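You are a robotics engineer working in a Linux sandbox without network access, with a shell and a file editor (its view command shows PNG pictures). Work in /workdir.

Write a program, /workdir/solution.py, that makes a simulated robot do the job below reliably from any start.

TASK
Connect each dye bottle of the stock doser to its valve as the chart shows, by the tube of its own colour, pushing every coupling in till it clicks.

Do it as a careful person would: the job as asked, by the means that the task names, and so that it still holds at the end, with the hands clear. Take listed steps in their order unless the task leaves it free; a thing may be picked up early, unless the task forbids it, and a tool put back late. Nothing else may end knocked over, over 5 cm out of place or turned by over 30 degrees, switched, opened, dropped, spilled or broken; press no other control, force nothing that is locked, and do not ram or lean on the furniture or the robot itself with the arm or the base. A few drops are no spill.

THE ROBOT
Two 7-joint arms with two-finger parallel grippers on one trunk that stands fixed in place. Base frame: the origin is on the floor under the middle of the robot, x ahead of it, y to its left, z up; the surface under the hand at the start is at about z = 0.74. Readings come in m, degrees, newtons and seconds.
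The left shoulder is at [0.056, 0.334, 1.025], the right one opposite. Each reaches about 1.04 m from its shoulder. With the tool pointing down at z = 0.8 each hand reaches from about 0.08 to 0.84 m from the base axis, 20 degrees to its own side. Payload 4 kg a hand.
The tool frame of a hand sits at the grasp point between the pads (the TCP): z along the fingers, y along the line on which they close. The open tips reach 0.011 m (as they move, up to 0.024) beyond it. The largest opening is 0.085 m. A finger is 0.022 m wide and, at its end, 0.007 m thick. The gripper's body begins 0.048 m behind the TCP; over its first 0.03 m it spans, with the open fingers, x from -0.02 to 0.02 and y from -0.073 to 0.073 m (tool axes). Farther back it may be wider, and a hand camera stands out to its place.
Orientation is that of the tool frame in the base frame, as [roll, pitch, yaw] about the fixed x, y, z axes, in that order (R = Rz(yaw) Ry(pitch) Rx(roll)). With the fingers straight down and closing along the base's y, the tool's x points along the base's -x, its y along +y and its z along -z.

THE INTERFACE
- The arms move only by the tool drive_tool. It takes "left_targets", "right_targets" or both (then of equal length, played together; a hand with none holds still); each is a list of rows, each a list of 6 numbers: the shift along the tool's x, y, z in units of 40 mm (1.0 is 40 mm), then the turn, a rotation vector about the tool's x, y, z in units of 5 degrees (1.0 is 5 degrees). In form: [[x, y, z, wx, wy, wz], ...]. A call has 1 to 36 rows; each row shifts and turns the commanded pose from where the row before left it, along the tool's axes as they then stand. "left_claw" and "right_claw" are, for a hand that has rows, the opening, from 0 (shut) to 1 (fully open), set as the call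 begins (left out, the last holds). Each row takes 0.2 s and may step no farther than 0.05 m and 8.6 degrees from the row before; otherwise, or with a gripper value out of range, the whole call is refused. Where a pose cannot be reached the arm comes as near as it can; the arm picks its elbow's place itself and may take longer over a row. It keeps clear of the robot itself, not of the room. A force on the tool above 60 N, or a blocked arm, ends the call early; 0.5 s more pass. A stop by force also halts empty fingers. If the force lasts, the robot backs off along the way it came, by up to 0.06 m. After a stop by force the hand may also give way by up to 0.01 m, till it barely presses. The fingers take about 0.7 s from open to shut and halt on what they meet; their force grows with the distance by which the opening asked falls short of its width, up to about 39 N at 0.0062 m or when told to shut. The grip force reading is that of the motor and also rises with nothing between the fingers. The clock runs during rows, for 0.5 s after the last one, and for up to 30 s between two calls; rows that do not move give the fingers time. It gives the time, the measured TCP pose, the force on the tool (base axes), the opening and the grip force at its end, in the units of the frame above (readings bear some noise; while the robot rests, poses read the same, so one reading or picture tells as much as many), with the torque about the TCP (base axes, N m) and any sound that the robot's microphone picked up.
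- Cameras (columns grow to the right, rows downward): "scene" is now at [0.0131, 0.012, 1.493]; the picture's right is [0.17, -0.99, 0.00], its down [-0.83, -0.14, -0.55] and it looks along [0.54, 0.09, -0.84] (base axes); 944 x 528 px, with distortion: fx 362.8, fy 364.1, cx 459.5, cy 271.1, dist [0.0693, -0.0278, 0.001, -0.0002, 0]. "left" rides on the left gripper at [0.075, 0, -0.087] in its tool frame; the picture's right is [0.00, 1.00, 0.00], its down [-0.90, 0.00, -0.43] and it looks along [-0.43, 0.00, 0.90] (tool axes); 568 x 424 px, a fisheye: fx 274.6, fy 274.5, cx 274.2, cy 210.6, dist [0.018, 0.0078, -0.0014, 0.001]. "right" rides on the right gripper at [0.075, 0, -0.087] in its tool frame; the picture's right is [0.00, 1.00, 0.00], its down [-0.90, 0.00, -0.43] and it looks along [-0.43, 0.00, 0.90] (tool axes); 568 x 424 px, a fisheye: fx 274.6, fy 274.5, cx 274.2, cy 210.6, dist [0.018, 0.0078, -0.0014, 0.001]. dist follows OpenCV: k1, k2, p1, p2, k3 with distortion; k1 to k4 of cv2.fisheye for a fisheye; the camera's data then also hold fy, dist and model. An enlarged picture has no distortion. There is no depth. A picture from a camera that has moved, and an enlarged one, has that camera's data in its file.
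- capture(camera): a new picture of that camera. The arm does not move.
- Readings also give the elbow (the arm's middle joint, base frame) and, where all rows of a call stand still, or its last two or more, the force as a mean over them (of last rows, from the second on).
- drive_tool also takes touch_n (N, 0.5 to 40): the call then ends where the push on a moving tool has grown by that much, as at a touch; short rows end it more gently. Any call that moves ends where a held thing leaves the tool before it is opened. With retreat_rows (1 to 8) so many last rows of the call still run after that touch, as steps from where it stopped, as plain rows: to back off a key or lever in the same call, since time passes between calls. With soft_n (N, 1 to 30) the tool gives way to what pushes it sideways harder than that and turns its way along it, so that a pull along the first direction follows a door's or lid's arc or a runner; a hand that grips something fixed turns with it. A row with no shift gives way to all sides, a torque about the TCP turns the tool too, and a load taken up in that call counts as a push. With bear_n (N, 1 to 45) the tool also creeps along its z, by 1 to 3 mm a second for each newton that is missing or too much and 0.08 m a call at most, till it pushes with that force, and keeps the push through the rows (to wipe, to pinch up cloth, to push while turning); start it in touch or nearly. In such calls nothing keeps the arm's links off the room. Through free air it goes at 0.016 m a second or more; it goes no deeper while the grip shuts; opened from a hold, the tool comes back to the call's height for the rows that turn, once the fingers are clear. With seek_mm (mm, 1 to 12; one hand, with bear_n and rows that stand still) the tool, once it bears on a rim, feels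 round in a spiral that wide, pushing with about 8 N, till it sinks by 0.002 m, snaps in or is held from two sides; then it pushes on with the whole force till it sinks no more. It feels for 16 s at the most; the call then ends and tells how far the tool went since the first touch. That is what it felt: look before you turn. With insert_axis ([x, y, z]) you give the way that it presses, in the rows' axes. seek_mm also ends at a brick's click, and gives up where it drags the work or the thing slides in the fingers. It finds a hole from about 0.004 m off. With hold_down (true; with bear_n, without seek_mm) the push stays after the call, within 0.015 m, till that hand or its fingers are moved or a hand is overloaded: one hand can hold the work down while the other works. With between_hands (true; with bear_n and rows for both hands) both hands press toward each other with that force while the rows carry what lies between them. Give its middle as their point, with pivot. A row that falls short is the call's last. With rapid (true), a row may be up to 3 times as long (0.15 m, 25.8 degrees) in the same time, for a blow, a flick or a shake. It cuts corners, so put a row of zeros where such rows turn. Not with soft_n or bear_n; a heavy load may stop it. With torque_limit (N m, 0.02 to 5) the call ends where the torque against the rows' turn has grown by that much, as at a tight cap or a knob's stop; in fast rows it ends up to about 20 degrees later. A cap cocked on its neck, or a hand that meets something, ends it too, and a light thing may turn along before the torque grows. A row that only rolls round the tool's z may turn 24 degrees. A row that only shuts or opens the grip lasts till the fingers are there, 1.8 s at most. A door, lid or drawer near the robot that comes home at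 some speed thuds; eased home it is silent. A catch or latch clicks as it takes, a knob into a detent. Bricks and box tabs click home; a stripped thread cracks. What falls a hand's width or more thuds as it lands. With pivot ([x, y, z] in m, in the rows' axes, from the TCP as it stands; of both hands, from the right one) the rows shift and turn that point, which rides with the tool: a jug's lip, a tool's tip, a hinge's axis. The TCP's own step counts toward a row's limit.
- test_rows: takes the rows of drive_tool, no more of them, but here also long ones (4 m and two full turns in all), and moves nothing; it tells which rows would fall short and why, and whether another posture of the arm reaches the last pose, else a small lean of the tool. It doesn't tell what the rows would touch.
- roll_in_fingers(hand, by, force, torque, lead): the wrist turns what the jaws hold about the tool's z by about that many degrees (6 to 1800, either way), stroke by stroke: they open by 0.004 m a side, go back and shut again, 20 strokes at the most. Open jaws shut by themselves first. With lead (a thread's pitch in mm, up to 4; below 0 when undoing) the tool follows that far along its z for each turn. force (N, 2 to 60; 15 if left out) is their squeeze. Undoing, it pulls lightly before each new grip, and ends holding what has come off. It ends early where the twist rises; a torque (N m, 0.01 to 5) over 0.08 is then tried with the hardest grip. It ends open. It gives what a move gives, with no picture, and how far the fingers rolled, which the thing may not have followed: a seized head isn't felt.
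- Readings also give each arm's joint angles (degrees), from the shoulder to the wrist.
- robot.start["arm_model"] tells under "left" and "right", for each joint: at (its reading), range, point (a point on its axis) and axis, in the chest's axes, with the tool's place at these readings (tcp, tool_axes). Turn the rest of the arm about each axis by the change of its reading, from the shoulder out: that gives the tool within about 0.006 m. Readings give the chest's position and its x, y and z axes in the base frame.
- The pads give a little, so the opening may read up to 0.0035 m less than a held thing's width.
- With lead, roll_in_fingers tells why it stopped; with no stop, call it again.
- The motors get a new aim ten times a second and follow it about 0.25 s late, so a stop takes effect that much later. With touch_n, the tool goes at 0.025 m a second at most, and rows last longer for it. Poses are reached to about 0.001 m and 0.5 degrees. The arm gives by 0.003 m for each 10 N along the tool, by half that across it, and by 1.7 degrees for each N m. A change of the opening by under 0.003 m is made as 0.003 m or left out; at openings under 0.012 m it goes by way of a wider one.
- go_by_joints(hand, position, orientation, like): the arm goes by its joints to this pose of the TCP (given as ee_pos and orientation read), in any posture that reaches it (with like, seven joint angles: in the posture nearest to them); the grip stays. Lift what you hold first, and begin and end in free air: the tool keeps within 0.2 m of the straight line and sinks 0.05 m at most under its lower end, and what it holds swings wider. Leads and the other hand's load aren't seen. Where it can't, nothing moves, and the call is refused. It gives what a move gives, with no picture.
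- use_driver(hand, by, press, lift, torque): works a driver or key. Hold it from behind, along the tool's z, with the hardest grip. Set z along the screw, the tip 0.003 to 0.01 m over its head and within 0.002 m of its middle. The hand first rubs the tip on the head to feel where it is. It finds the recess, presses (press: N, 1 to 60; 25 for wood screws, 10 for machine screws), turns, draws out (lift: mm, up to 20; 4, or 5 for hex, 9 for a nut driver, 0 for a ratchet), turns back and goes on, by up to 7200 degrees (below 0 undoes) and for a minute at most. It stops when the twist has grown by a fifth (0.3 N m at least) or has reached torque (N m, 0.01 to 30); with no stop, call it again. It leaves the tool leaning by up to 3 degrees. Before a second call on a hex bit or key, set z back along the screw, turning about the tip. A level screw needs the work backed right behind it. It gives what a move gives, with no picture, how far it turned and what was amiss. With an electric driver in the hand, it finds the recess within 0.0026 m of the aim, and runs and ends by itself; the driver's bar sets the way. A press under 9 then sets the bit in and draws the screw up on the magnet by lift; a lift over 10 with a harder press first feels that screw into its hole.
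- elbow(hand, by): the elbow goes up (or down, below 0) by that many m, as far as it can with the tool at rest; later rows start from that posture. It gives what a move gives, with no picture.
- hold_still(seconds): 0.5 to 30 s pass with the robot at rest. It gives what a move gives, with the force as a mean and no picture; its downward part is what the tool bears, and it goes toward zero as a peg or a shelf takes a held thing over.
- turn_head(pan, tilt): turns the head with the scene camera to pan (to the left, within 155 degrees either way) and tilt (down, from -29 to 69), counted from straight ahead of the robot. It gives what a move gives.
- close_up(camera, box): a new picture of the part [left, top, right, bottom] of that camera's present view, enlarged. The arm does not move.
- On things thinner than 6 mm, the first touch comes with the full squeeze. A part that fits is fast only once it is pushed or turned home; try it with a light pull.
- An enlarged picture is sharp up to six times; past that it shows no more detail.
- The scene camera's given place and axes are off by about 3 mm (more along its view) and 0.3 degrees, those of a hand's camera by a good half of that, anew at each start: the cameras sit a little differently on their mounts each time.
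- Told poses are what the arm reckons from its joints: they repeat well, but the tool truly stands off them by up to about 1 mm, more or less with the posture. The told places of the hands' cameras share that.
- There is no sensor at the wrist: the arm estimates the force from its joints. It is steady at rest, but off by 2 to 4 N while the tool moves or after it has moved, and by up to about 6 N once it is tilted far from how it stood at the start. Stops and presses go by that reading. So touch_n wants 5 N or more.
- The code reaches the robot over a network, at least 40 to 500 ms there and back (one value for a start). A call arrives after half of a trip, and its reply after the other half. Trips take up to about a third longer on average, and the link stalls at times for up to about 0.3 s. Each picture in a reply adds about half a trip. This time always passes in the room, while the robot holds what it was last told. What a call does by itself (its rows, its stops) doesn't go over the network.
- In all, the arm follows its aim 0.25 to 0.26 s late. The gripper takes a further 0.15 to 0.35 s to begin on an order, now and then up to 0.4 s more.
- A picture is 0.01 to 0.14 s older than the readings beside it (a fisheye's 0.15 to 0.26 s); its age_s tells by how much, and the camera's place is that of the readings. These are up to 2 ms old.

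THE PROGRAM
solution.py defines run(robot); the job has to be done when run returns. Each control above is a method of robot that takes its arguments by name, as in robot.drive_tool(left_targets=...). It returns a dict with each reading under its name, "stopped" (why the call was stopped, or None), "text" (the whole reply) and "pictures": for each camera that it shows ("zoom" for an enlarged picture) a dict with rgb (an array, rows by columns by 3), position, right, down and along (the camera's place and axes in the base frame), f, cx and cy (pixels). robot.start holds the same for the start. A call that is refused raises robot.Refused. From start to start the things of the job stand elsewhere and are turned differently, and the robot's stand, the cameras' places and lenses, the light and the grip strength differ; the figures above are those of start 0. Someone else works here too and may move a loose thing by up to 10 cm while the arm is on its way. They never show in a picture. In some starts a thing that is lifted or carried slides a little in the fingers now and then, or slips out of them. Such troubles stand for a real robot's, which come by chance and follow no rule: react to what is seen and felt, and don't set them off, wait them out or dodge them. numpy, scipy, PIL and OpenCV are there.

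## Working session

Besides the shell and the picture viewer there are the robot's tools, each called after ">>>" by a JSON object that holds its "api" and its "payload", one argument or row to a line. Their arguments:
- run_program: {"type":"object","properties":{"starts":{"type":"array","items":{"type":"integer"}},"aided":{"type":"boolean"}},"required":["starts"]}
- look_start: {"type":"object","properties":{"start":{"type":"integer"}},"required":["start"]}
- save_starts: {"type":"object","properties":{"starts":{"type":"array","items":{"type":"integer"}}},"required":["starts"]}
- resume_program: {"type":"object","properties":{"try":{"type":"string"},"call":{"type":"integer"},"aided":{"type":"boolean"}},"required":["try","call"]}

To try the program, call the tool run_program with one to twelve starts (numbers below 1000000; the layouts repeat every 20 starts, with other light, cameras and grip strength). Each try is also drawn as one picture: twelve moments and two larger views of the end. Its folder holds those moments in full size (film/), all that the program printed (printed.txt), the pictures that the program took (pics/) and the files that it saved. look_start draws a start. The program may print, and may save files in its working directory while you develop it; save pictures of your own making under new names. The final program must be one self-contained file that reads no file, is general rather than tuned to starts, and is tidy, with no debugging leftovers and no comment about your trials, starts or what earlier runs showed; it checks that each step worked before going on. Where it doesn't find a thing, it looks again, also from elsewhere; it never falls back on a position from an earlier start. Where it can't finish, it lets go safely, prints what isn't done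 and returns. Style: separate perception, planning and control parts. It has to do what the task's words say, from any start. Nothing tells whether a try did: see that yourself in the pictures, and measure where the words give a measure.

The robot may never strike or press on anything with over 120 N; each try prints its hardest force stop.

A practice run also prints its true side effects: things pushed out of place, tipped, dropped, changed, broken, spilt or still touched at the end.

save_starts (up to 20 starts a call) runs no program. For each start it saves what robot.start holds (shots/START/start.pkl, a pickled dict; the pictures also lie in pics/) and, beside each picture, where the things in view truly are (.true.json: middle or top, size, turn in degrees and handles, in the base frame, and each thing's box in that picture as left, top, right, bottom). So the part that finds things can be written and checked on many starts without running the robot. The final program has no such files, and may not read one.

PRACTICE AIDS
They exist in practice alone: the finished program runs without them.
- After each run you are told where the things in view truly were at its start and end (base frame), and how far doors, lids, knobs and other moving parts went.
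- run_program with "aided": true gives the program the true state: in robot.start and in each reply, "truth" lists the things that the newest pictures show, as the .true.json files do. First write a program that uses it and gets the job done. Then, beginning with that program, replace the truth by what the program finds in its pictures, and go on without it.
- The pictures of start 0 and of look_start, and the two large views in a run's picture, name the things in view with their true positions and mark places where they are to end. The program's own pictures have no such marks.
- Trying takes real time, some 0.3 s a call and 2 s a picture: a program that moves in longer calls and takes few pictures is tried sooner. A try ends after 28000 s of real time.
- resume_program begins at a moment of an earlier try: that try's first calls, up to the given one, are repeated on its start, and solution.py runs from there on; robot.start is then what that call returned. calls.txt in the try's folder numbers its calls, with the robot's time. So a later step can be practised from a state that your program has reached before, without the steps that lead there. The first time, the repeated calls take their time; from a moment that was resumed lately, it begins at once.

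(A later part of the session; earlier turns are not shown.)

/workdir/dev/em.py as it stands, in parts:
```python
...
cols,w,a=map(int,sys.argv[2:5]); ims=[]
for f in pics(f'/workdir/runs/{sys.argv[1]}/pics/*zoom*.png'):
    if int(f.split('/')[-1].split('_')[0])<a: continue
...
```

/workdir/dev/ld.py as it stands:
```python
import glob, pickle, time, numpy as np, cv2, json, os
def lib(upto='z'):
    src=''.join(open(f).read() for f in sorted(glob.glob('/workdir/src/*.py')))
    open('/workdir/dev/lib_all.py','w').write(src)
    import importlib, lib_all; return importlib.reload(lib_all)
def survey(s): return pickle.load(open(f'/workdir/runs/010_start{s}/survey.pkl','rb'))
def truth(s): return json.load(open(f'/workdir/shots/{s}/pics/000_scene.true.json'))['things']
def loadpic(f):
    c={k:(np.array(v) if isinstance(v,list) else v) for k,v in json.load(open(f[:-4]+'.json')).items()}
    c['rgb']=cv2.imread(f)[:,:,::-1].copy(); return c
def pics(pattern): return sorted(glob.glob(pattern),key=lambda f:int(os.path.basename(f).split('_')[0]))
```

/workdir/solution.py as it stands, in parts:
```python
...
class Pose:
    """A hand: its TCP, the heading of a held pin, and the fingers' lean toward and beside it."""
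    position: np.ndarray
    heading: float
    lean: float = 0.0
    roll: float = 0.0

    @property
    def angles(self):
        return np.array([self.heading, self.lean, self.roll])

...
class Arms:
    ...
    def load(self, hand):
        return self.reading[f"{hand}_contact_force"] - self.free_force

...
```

View /workdir/view/t.png

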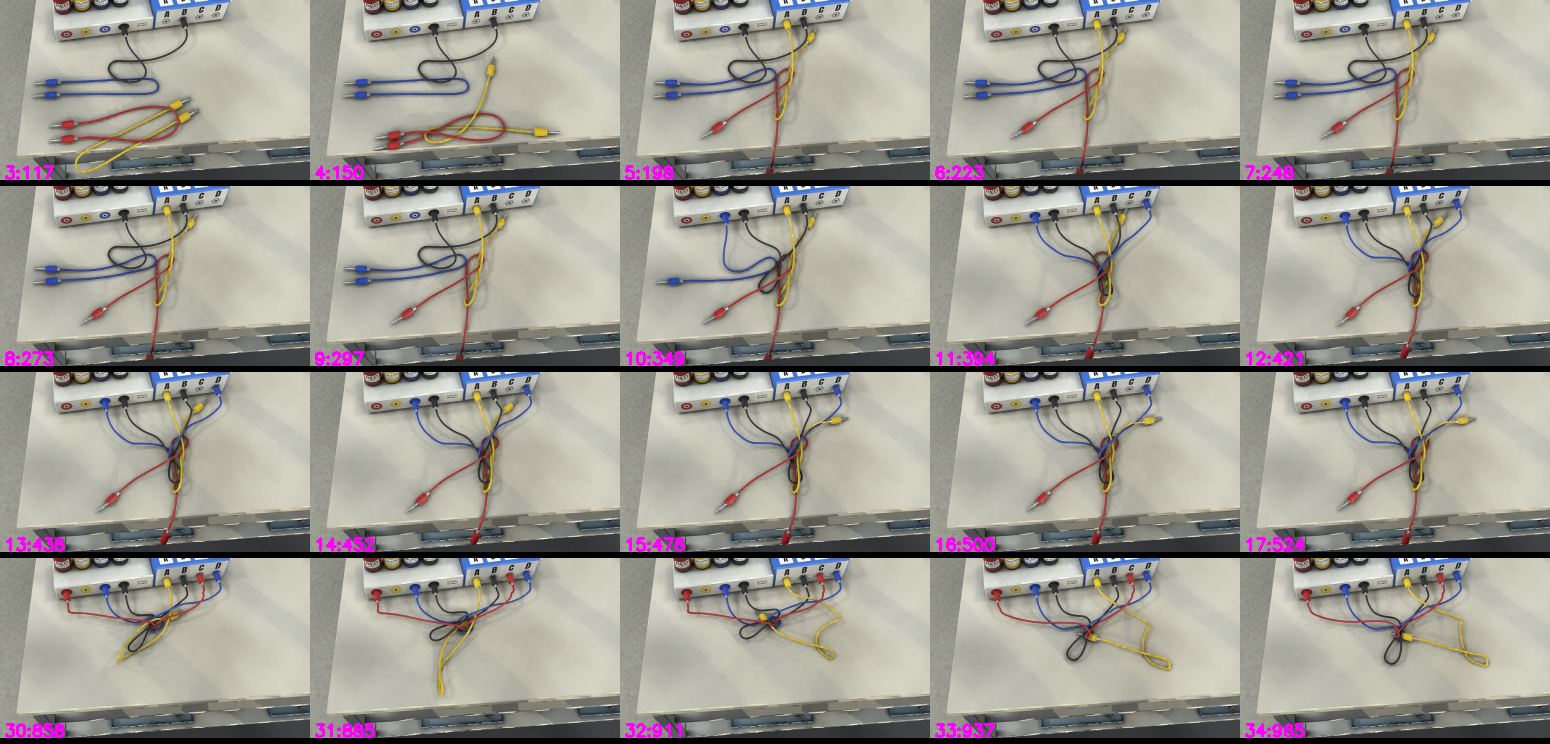

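>>> {"api": "run_program", "payload": {
  "starts": [124,125,126,127,128,129,130,131,132,133],
  "aided": false
}}

```text
start 124: the program ran to its end; ended at 1365 s after 661 calls; force stops 0; side effects: none; picture: runs/038_start124/film.png
truly, at the start (base frame, m): red dosing tube middle [0.315, 0.026, 0.743]; red coupling middle [0.302, 0.184, 0.748], turned 75.0 degrees; red coupling middle [0.326, 0.183, 0.748], turned 133.0 degrees; yellow dosing tube middle [0.366, 0.054, 0.743]; yellow coupling middle [0.394, -0.102, 0.748], turned -19.0 degrees; yellow coupling middle [0.36, -0.104, 0.748], turned -105.0 degrees; blue dosing tube middle [0.442, 0.069, 0.75]; blue coupling middle [0.416, 0.224, 0.748], turned -168.0 degrees; blue coupling middle [0.468, 0.225, 0.749], turned 175.0 degrees; black dosing tube middle [0.436, 0.069, 0.744]; black coupling middle [0.488, -0.085, 0.749], turned -35.0 degrees; black coupling middle [0.446, -0.088, 0.748], turned 176.0 degrees; stock doser middle [0.651, -0.047, 0.812], turned -75.0 degrees
truly, at the end (base frame, m): red dosing tube middle [0.471, -0.07, 0.787]; red coupling middle [0.54, 0.141, 0.773], turned -80.0 degrees; red coupling middle [0.632, -0.218, 0.773], turned 106.0 degrees; yellow dosing tube middle [0.492, -0.085, 0.768]; yellow coupling middle [0.552, 0.09, 0.773], turned -84.0 degrees; yellow coupling middle [0.608, -0.126, 0.773], turned 101.0 degrees; blue dosing tube middle [0.516, -0.129, 0.761]; blue coupling middle [0.644, -0.264, 0.773], turned 103.0 degrees; blue coupling middle [0.565, 0.04, 0.773], turned 104.0 degrees; black dosing tube middle [0.475, -0.11, 0.766]; black coupling middle [0.579, -0.01, 0.773], turned 86.0 degrees; black coupling middle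 [0.62, -0.172, 0.773], turned -75.0 degrees
All four tubes are connected.

start 125: the program ran to its end; ended at 818 s after 390 calls; force stops 0; side effects: none; picture: runs/038_start125/film.png
truly, at the start (base frame, m): red dosing tube middle [0.272, 0.039, 0.743]; red coupling middle [0.249, 0.196, 0.748], turned 79.0 degrees; red coupling middle [0.283, 0.198, 0.748], turned 73.0 degrees; yellow dosing tube middle [0.346, 0.097, 0.743]; yellow coupling middle [0.355, -0.061, 0.748], turned 109.0 degrees; yellow coupling middle [0.321, -0.06, 0.748], turned -100.0 degrees; blue dosing tube middle [0.373, 0.113, 0.743]; blue coupling middle [0.356, 0.271, 0.748], turned -122.0 degrees; blue coupling middle [0.39, 0.271, 0.748], turned 65.0 degrees; black dosing tube middle [0.404, 0.105, 0.743]; black coupling middle [0.427, -0.052, 0.748], turned -56.0 degrees; black coupling middle [0.393, -0.053, 0.748], turned 26.0 degrees; stock doser middle [0.564, 0.069, 0.812], turned -92.0 degrees
truly, at the end (base frame, m): red dosing tube middle [0.381, 0.095, 0.758]; red coupling middle [0.509, 0.281, 0.773], turned -120.0 degrees; red coupling middle [0.495, -0.089, 0.773], turned -88.0 degrees; yellow dosing tube middle [0.398, 0.091, 0.759]; yellow coupling middle [0.499, 0.007, 0.773], turned -87.0 degrees; yellow coupling middle [0.507, 0.229, 0.773], turned -80.0 degrees; blue dosing tube middle [0.399, 0.025, 0.758]; blue coupling middle [0.493, -0.137, 0.773], turned 98.0 degrees; blue coupling middle [0.505, 0.177, 0.773], turned 87.0 degrees; black dosing tube middle [0.368, 0.053, 0.756]; black coupling middle [0.497, -0.041, 0.773], turned -83.0 degrees; black coupling middle [0.503, 0.126, 0.773], turned 83.0 degrees
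All four tubes are connected.

start 126: the program ran to its end; ended at 629 s after 324 calls; force stops 0; side effects: none; picture: runs/038_start126/film.png
truly, at the start (base frame, m): red dosing tube middle [0.32, -0.035, 0.745]; red coupling middle [0.303, 0.129, 0.748], turned -162.0 degrees; red coupling middle [0.353, 0.115, 0.748], turned 180.0 degrees; yellow dosing tube middle [0.314, -0.049, 0.745]; yellow coupling middle [0.389, -0.189, 0.748], turned 100.0 degrees; yellow coupling middle [0.35, -0.204, 0.748], turned 134.0 degrees; blue dosing tube middle [0.423, -0.037, 0.743]; blue coupling middle [0.406, 0.121, 0.748], turned 128.0 degrees; blue coupling middle [0.44, 0.121, 0.748], turned 64.0 degrees; black dosing tube middle [0.47, -0.031, 0.743]; black coupling middle [0.494, -0.188, 0.748], turned -48.0 degrees; black coupling middle [0.46, -0.189, 0.748], turned -120.0 degrees; stock doser middle [0.654, -0.104, 0.812], turned -90.0 degrees; tube chart middle [0.892, -0.157, 0.873], turned -109.0 degrees
truly, at the end (base frame, m): red dosing tube middle [0.47, -0.087, 0.761]; red coupling middle [0.593, 0.106, 0.773], turned -123.0 degrees; red coupling middle [0.59, -0.265, 0.773], turned -98.0 degrees; yellow dosing tube middle [0.469, -0.055, 0.756]; yellow coupling middle [0.59, -0.169, 0.773], turned 84.0 degrees; yellow coupling middle [0.593, 0.054, 0.773], turned 88.0 degrees; blue dosing tube middle [0.485, -0.142, 0.759]; blue coupling middle [0.589, -0.312, 0.773], turned 80.0 degrees; blue coupling middle [0.592, 0.002, 0.773], turned -81.0 degrees; black dosing tube middle [0.456, -0.123, 0.754]; black coupling middle [0.59, -0.217, 0.773], turned -80.0 degrees; black coupling middle [0.592, -0.05, 0.773],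 turned 52.0 degrees
All four tubes are connected.

start 127: the program ran to its end; ended at 817 s after 447 calls; force stops 0; side effects: none; picture: runs/038_start127/film.png
truly, at the start (base frame, m): red dosing tube middle [0.251, -0.048, 0.745]; red coupling middle [0.253, 0.11, 0.748], turned 10.0 degrees; red coupling middle [0.277, 0.108, 0.748], turned -39.0 degrees; yellow dosing tube middle [0.341, -0.062, 0.745]; yellow coupling middle [0.351, -0.22, 0.748], turned 62.0 degrees; yellow coupling middle [0.319, -0.219, 0.748], turned 61.0 degrees; blue dosing tube middle [0.373, -0.036, 0.744]; blue coupling middle [0.357, 0.121, 0.748], turned -127.0 degrees; blue coupling middle [0.39, 0.122, 0.748], turned 111.0 degrees; black dosing tube middle [0.328, -0.088, 0.748]; black coupling middle [0.436, -0.206, 0.748], turned 44.0 degrees; black coupling middle [0.406, -0.224, 0.748], turned 37.0 degrees; stock doser middle [0.578, -0.123, 0.812], turned -96.0 degrees
truly, at the end (base frame, m): red dosing tube middle [0.406, -0.099, 0.768]; red coupling middle [0.539, 0.093, 0.773], turned -95.0 degrees; red coupling middle [0.498, -0.276, 0.773], turned -97.0 degrees; yellow dosing tube middle [0.401, -0.089, 0.762]; yellow coupling middle [0.509, -0.18, 0.773], turned -93.0 degrees; yellow coupling middle [0.533, 0.041, 0.773], turned 81.0 degrees; blue dosing tube middle [0.405, -0.143, 0.768]; blue coupling middle [0.493, -0.323, 0.773], turned 85.0 degrees; blue coupling middle [0.528, -0.01, 0.773], turned 80.0 degrees; black dosing tube middle [0.402, -0.144, 0.764]; black coupling middle [0.503, -0.228, 0.773], turned 82.0 degrees; black coupling middle [0.521, -0.062, 0.773], turned 83.0 degrees
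All four tubes are connected.

start 128: the program ran to its end; ended at 1330 s after 613 calls; force stops 0; side effects: none; picture: runs/038_start128/film.png
truly, at the start (base frame, m): red dosing tube middle [0.334, 0.069, 0.745]; red coupling middle [0.324, 0.227, 0.748], turned 179.0 degrees; red coupling middle [0.351, 0.226, 0.748], turned 177.0 degrees; yellow dosing tube middle [0.288, 0.04, 0.742]; yellow coupling middle [0.378, -0.089, 0.748], turned 34.0 degrees; yellow coupling middle [0.345, -0.111, 0.748], turned 26.0 degrees; blue dosing tube middle [0.423, 0.063, 0.743]; blue coupling middle [0.406, 0.221, 0.748], turned 128.0 degrees; blue coupling middle [0.44, 0.221, 0.748], turned 64.0 degrees; black dosing tube middle [0.487, 0.05, 0.743]; black coupling middle [0.477, -0.109, 0.748], turned -61.0 degrees; black coupling middle [0.443, -0.103, 0.748], turned -132.0 degrees; stock doser middle [0.658, -0.056, 0.812], turned -75.0 degrees
truly, at the end (base frame, m): red dosing tube middle [0.51, -0.075, 0.78]; red coupling middle [0.543, 0.13, 0.773], turned 109.0 degrees; red coupling middle [0.639, -0.228, 0.773], turned 104.0 degrees; yellow dosing tube middle [0.501, -0.082, 0.765]; yellow coupling middle [0.614, -0.135, 0.773], turned 103.0 degrees; yellow coupling middle [0.556, 0.08, 0.773], turned 104.0 degrees; blue dosing tube middle [0.51, -0.134, 0.769]; blue coupling middle [0.651, -0.274, 0.773], turned 110.0 degrees; blue coupling middle [0.57, 0.03, 0.773], turned 101.0 degrees; black dosing tube middle [0.478, -0.169, 0.753]; black coupling middle [0.582, -0.02, 0.773], turned -21.0 degrees; black coupling middle [0.626, -0.181, 0.773], turned -54.0 degrees
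All four tubes are connected.

start 129: the program ran to its end; ended at 793 s after 367 calls; force stops 0; side effects: none; picture: runs/038_start129/film.png
truly, at the start (base frame, m): red dosing tube middle [0.376, -0.032, 0.745]; red coupling middle [0.302, 0.115, 0.748], turned 27.0 degrees; red coupling middle [0.348, 0.12, 0.748], turned 5.0 degrees; yellow dosing tube middle [0.403, -0.061, 0.746]; yellow coupling middle [0.379, -0.218, 0.748], turned 136.0 degrees; yellow coupling middle [0.334, -0.204, 0.748], turned 134.0 degrees; blue dosing tube middle [0.429, -0.045, 0.746]; blue coupling middle [0.417, 0.114, 0.748], turned -123.0 degrees; blue coupling middle [0.443, 0.111, 0.748], turned -172.0 degrees; black dosing tube middle [0.446, -0.032, 0.744]; black coupling middle [0.49, -0.185, 0.748], turned -83.0 degrees; black coupling middle [0.454, -0.191, 0.748], turned 134.0 degrees; stock doser middle [0.65, -0.103, 0.812], turned -82.0 degrees; tube chart middle [0.904, -0.137, 0.873], turned -81.0 degrees
truly, at the end (base frame, m): red dosing tube middle [0.502, -0.124, 0.769]; red coupling middle [0.558, 0.096, 0.773], turned -84.0 degrees; red coupling middle [0.61, -0.271, 0.773], turned -82.0 degrees; yellow dosing tube middle [0.488, -0.108, 0.77]; yellow coupling middle [0.596, -0.176, 0.773], turned 96.0 degrees; yellow coupling middle [0.565, 0.045, 0.773], turned 97.0 degrees; blue dosing tube middle [0.495, -0.164, 0.765]; blue coupling middle [0.616, -0.318, 0.773], turned 96.0 degrees; blue coupling middle [0.572, -0.007, 0.773], turned 98.0 degrees; black dosing tube middle [0.498, -0.113, 0.756]; black coupling middle [0.603, -0.223, 0.773], turned -78.0 degrees; black coupling middle [0.58, -0.058, 0.773],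 turned -75.0 degrees
All four tubes are connected.

start 130: the program ran to its end; ended at 1058 s after 495 calls; force stops 0; side effects: none; picture: runs/038_start130/film.png
truly, at the start (base frame, m): red dosing tube middle [0.276, -0.033, 0.743]; red coupling middle [0.258, 0.123, 0.748], turned -2.0 degrees; red coupling middle [0.276, 0.125, 0.748], turned 9.0 degrees; yellow dosing tube middle [0.263, -0.046, 0.743]; yellow coupling middle [0.306, -0.199, 0.748], turned -9.0 degrees; yellow coupling middle [0.272, -0.205, 0.748], turned -93.0 degrees; blue dosing tube middle [0.404, -0.036, 0.75]; blue coupling middle [0.373, 0.118, 0.748], turned -164.0 degrees; blue coupling middle [0.413, 0.121, 0.75], turned -177.0 degrees; black dosing tube middle [0.362, -0.043, 0.745]; black coupling middle [0.489, -0.142, 0.748], turned 154.0 degrees; black coupling middle [0.433, -0.188, 0.748], turned 174.0 degrees; stock doser middle [0.62, -0.121, 0.812], turned -98.0 degrees
truly, at the end (base frame, m): red dosing tube middle [0.469, -0.081, 0.772]; red coupling middle [0.585, 0.095, 0.773], turned 11.0 degrees; red coupling middle [0.536, -0.272, 0.773], turned 82.0 degrees; yellow dosing tube middle [0.453, -0.039, 0.759]; yellow coupling middle [0.548, -0.177, 0.773], turned 70.0 degrees; yellow coupling middle [0.578, 0.044, 0.773], turned -97.0 degrees; blue dosing tube middle [0.453, -0.123, 0.763]; blue coupling middle [0.53, -0.32, 0.773], turned -95.0 degrees; blue coupling middle [0.571, -0.008, 0.773], turned -89.0 degrees; black dosing tube middle [0.424, -0.102, 0.755]; black coupling middle [0.543, -0.225, 0.773], turned -91.0 degrees; black coupling middle [0.565, -0.059, 0.773], turned 79.0 degrees
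All four tubes are connected.

start 131: the program ran to its end; ended at 922 s after 385 calls; force stops 0; side effects: none; picture: runs/038_start131/film.png
truly, at the start (base frame, m): red dosing tube middle [0.272, 0.079, 0.743]; red coupling middle [0.253, 0.242, 0.749], turned 86.0 degrees; red coupling middle [0.286, 0.229, 0.748], turned -177.0 degrees; yellow dosing tube middle [0.304, 0.084, 0.745]; yellow coupling middle [0.357, -0.066, 0.749], turned -64.0 degrees; yellow coupling middle [0.334, -0.07, 0.748], turned 111.0 degrees; blue dosing tube middle [0.373, 0.113, 0.743]; blue coupling middle [0.356, 0.271, 0.748], turned 128.0 degrees; blue coupling middle [0.39, 0.271, 0.748], turned 64.0 degrees; black dosing tube middle [0.418, 0.131, 0.743]; black coupling middle [0.435, -0.027, 0.748], turned -33.0 degrees; black coupling middle [0.401, -0.027, 0.748], turned -137.0 degrees; stock doser middle [0.622, 0.025, 0.812], turned -92.0 degrees
truly, at the end (base frame, m): red dosing tube middle [0.445, 0.051, 0.771]; red coupling middle [0.567, 0.237, 0.773], turned 88.0 degrees; red coupling middle [0.553, -0.134, 0.773], turned -93.0 degrees; yellow dosing tube middle [0.46, 0.047, 0.761]; yellow coupling middle [0.557, -0.038, 0.773], turned -63.0 degrees; yellow coupling middle [0.565, 0.185, 0.773], turned 86.0 degrees; blue dosing tube middle [0.456, -0.015, 0.756]; blue coupling middle [0.551, -0.182, 0.773], turned 87.0 degrees; blue coupling middle [0.563, 0.133, 0.773], turned -92.0 degrees; black dosing tube middle [0.425, 0.011, 0.752]; black coupling middle [0.555, -0.086, 0.773], turned -79.0 degrees; black coupling middle [0.561, 0.081, 0.773], turned 81.0 degrees
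All four tubes are connected.

start 132: the program ran to its end; ended at 841 s after 375 calls; force stops 0; side effects: none; picture: runs/038_start132/film.png
truly, at the start (base frame, m): red dosing tube middle [0.367, 0.072, 0.743]; red coupling middle [0.355, 0.23, 0.748], turned 59.0 degrees; red coupling middle [0.389, 0.228, 0.748], turned 24.0 degrees; yellow dosing tube middle [0.434, 0.038, 0.743]; yellow coupling middle [0.476, -0.104, 0.748], turned -173.0 degrees; yellow coupling middle [0.429, -0.13, 0.749], turned -77.0 degrees; blue dosing tube middle [0.473, 0.062, 0.745]; blue coupling middle [0.455, 0.219, 0.748], turned -108.0 degrees; blue coupling middle [0.49, 0.221, 0.748], turned 155.0 degrees; black dosing tube middle [0.527, 0.06, 0.743]; black coupling middle [0.541, -0.098, 0.748], turned -54.0 degrees; black coupling middle [0.507, -0.097, 0.748], turned -121.0 degrees; stock doser middle [0.69, -0.011, 0.812], turned -97.0 degrees
truly, at the end (base frame, m): red dosing tube middle [0.512, 0.024, 0.794]; red coupling middle [0.654, 0.205, 0.773], turned -99.0 degrees; red coupling middle [0.608, -0.162, 0.773], turned 91.0 degrees; yellow dosing tube middle [0.515, 0.026, 0.765]; yellow coupling middle [0.62, -0.067, 0.773], turned -90.0 degrees; yellow coupling middle [0.647, 0.154, 0.773], turned -49.0 degrees; blue dosing tube middle [0.512, -0.03, 0.77]; blue coupling middle [0.602, -0.21, 0.773], turned -101.0 degrees; blue coupling middle [0.641, 0.102, 0.773], turned 82.0 degrees; black dosing tube middle [0.511, -0.027, 0.769]; black coupling middle [0.614, -0.115, 0.773], turned -75.0 degrees; black coupling middle [0.635, 0.051, 0.773], turned 67.0 degrees
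All four tubes are connected.

start 133: the program ran to its end; ended at 746 s after 406 calls; force stops 0; side effects: none; picture: runs/038_start133/film.png
truly, at the start (base frame, m): red dosing tube middle [0.332, -0.029, 0.743]; red coupling middle [0.31, 0.127, 0.748], turned 55.0 degrees; red coupling middle [0.341, 0.129, 0.748], turned 11.0 degrees; yellow dosing tube middle [0.363, -0.041, 0.745]; yellow coupling middle [0.374, -0.201, 0.748], turned -176.0 degrees; yellow coupling middle [0.338, -0.195, 0.748], turned 179.0 degrees; blue dosing tube middle [0.424, -0.038, 0.743]; blue coupling middle [0.404, 0.119, 0.748], turned 135.0 degrees; blue coupling middle [0.44, 0.121, 0.748], turned 113.0 degrees; black dosing tube middle [0.519, -0.059, 0.743]; black coupling middle [0.488, -0.214, 0.748], turned -65.0 degrees; black coupling middle [0.456, -0.204, 0.748], turned -143.0 degrees; stock doser middle [0.637, -0.087, 0.812], turned -101.0 degrees
truly, at the end (base frame, m): red dosing tube middle [0.465, -0.033, 0.76]; red coupling middle [0.615, 0.13, 0.773], turned -108.0 degrees; red coupling middle [0.549, -0.235, 0.773], turned -101.0 degrees; yellow dosing tube middle [0.472, -0.048, 0.758]; yellow coupling middle [0.566, -0.141, 0.773], turned -98.0 degrees; yellow coupling middle [0.605, 0.078, 0.773], turned -94.0 degrees; blue dosing tube middle [0.459, -0.085, 0.763]; blue coupling middle [0.54, -0.282, 0.773], turned -103.0 degrees; blue coupling middle [0.596, 0.028, 0.773], turned 73.0 degrees; black dosing tube middle [0.448, -0.084, 0.753]; black coupling middle [0.557, -0.188, 0.773], turned 67.0 degrees; black coupling middle [0.587, -0.024, 0.773], turned 69.0 degrees
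All four tubes are connected.
```

```bash
cd /workdir/dev; python - <<'EOF' | python seat.py
D={124:"0.54 0.141 0.632 -0.218 0.552 0.09 0.608 -0.126 0.644 -0.264 0.565 0.04 0.579 -0.01 0.62 -0.172",
125:"0.509 0.281 0.495 -0.089 0.499 0.007 0.507 0.229 0.493 -0.137 0.505 0.177 0.497 -0.041 0.503 0.126",
126:"0.593 0.106 0.59 -0.265 0.59 -0.169 0.593 0.054 0.589 -0.312 0.592 0.002 0.59 -0.217 0.592 -0.05",
127:"0.539 0.093 0.498 -0.276 0.509 -0.18 0.533 0.041 0.493 -0.323 0.528 -0.01 0.503 -0.228 0.521 -0.062",
128:"0.543 0.13 0.639 -0.228 0.614 -0.135 0.556 0.08 0.651 -0.274 0.57 0.03 0.582 -0.02 0.626 -0.181",
129:"0.558 0.096 0.61 -0.271 0.596 -0.176 0.565 0.045 0.616 -0.318 0.572 -0.007 0.603 -0.223 0.58 -0.058",
130:"0.585 0.095 0.536 -0.272 0.548 -0.177 0.578 0.044 0.53 -0.32 0.571 -0.008 0.543 -0.225 0.565 -0.059",
131:"0.567 0.237 0.553 -0.134 0.557 -0.038 0.565 0.185 0.551 -0.182 0.563 0.133 0.555 -0.086 0.561 0.081",
132:"0.654 0.205 0.608 -0.162 0.62 -0.067 0.647 0.154 0.602 -0.21 0.641 0.102 0.614 -0.115 0.635 0.051",
133:"0.615 0.13 0.549 -0.235 0.566 -0.141 0.605 0.078 0.54 -0.282 0.596 0.028 0.557 -0.188 0.587 -0.024"}
for k,v in D.items():
    v=v.split(); print(f'{k}:',' '.join(f'{["red","yellow","blue","black"][i//2]} coupling middle [{v[2*i]}, {v[2*i+1]}, 0.773]' for i in range(8)))
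EOF
python - <<'EOF'
from ld import *
ims=[]
for n in range(124,134):
    d=f'/workdir/runs/038_start{n}'
    f=[f for f in pics(d+'/pics/*zoom*.png') if json.load(open(f[:-4]+'.json'))['position'][2]>1.3][-1]
    im=cv2.imread(f); im=im[:int(im.shape[0]*.7),int(im.shape[1]*.08):int(im.shape[1]*.8)]
    im=cv2.resize(im,(310,190),interpolation=cv2.INTER_AREA); cv2.putText(im,str(n),(4,182),0,.55,(255,0,255),2); ims.append(im)
cv2.imwrite('/workdir/view/t.png',np.vstack([np.hstack(ims[:5]),np.hstack(ims[5:])]))
EOF
cd /workdir; cmp solution.py runs/038_start124/solution.py && echo "solution.py = the version that ran"; awk 'length>100' solution.py | wc -l; grep -nE 'open\(|pickle|truth|imwrite|print\(|TODO' solution.py
```

```text
124 scale 0.997 out [-1  0  1  0  0  0 -1  0] side [ 0  0  0 -1  0  0  0  0] OK
125 scale 0.996 out [0 0 0 0 0 0 0 0] side [0 0 0 0 0 0 0 0] OK
126 scale 0.997 out [ 0 -1  0  0  0  0  0  0] side [0 0 0 0 0 1 0 0] OK
127 scale 0.998 out [0 0 0 0 0 0 1 0] side [0 0 0 0 0 0 0 0] OK
128 scale 0.997 out [0 0 0 0 0 0 1 0] side [0 0 0 0 0 0 0 0] OK
129 scale 0.997 out [0 0 0 0 0 0 0 0] side [0 0 0 0 0 0 0 0] OK
130 scale 0.998 out [ 0  0  0  1  0  0 -1 -1] side [0 0 0 0 0 0 0 0] OK
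131 scale 0.999 out [0 0 0 0 0 0 0 0] side [0 0 0 0 0 0 0 0] OK
132 scale 0.997 out [0 0 1 0 0 0 0 0] side [0 0 0 0 0 0 0 0] OK
133 scale 0.997 out [0 0 0 0 0 0 0 0] side [ 0  0 -1  0  0  0  0  0] OK
solution.py = the version that ran
0
1932:        print(f"Stopped: {trouble}.")
1934:    print(f"Not done: {', '.join(missing)}." if missing else "All four tubes are connected.")
```

View /workdir/view/t.png

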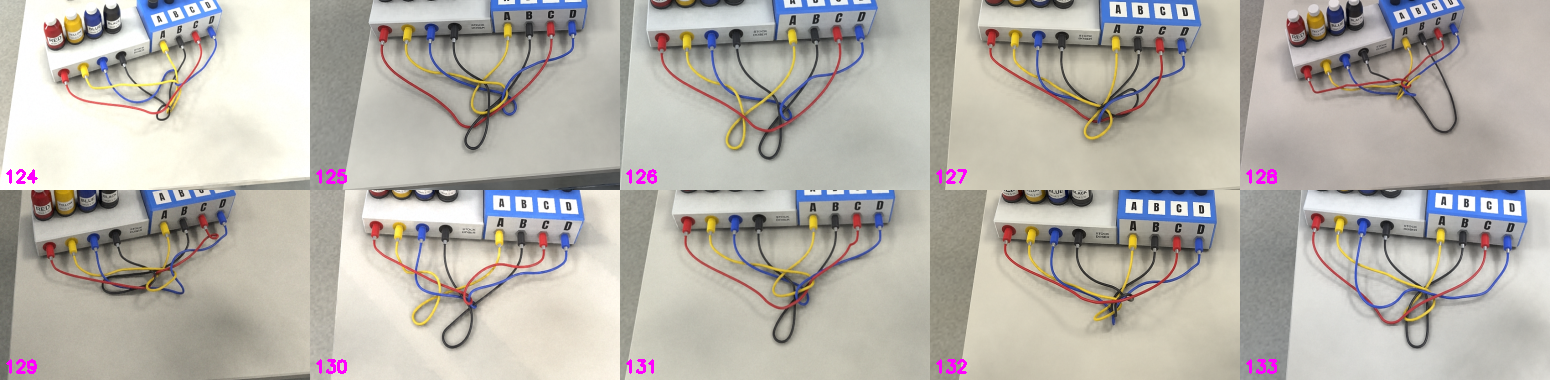

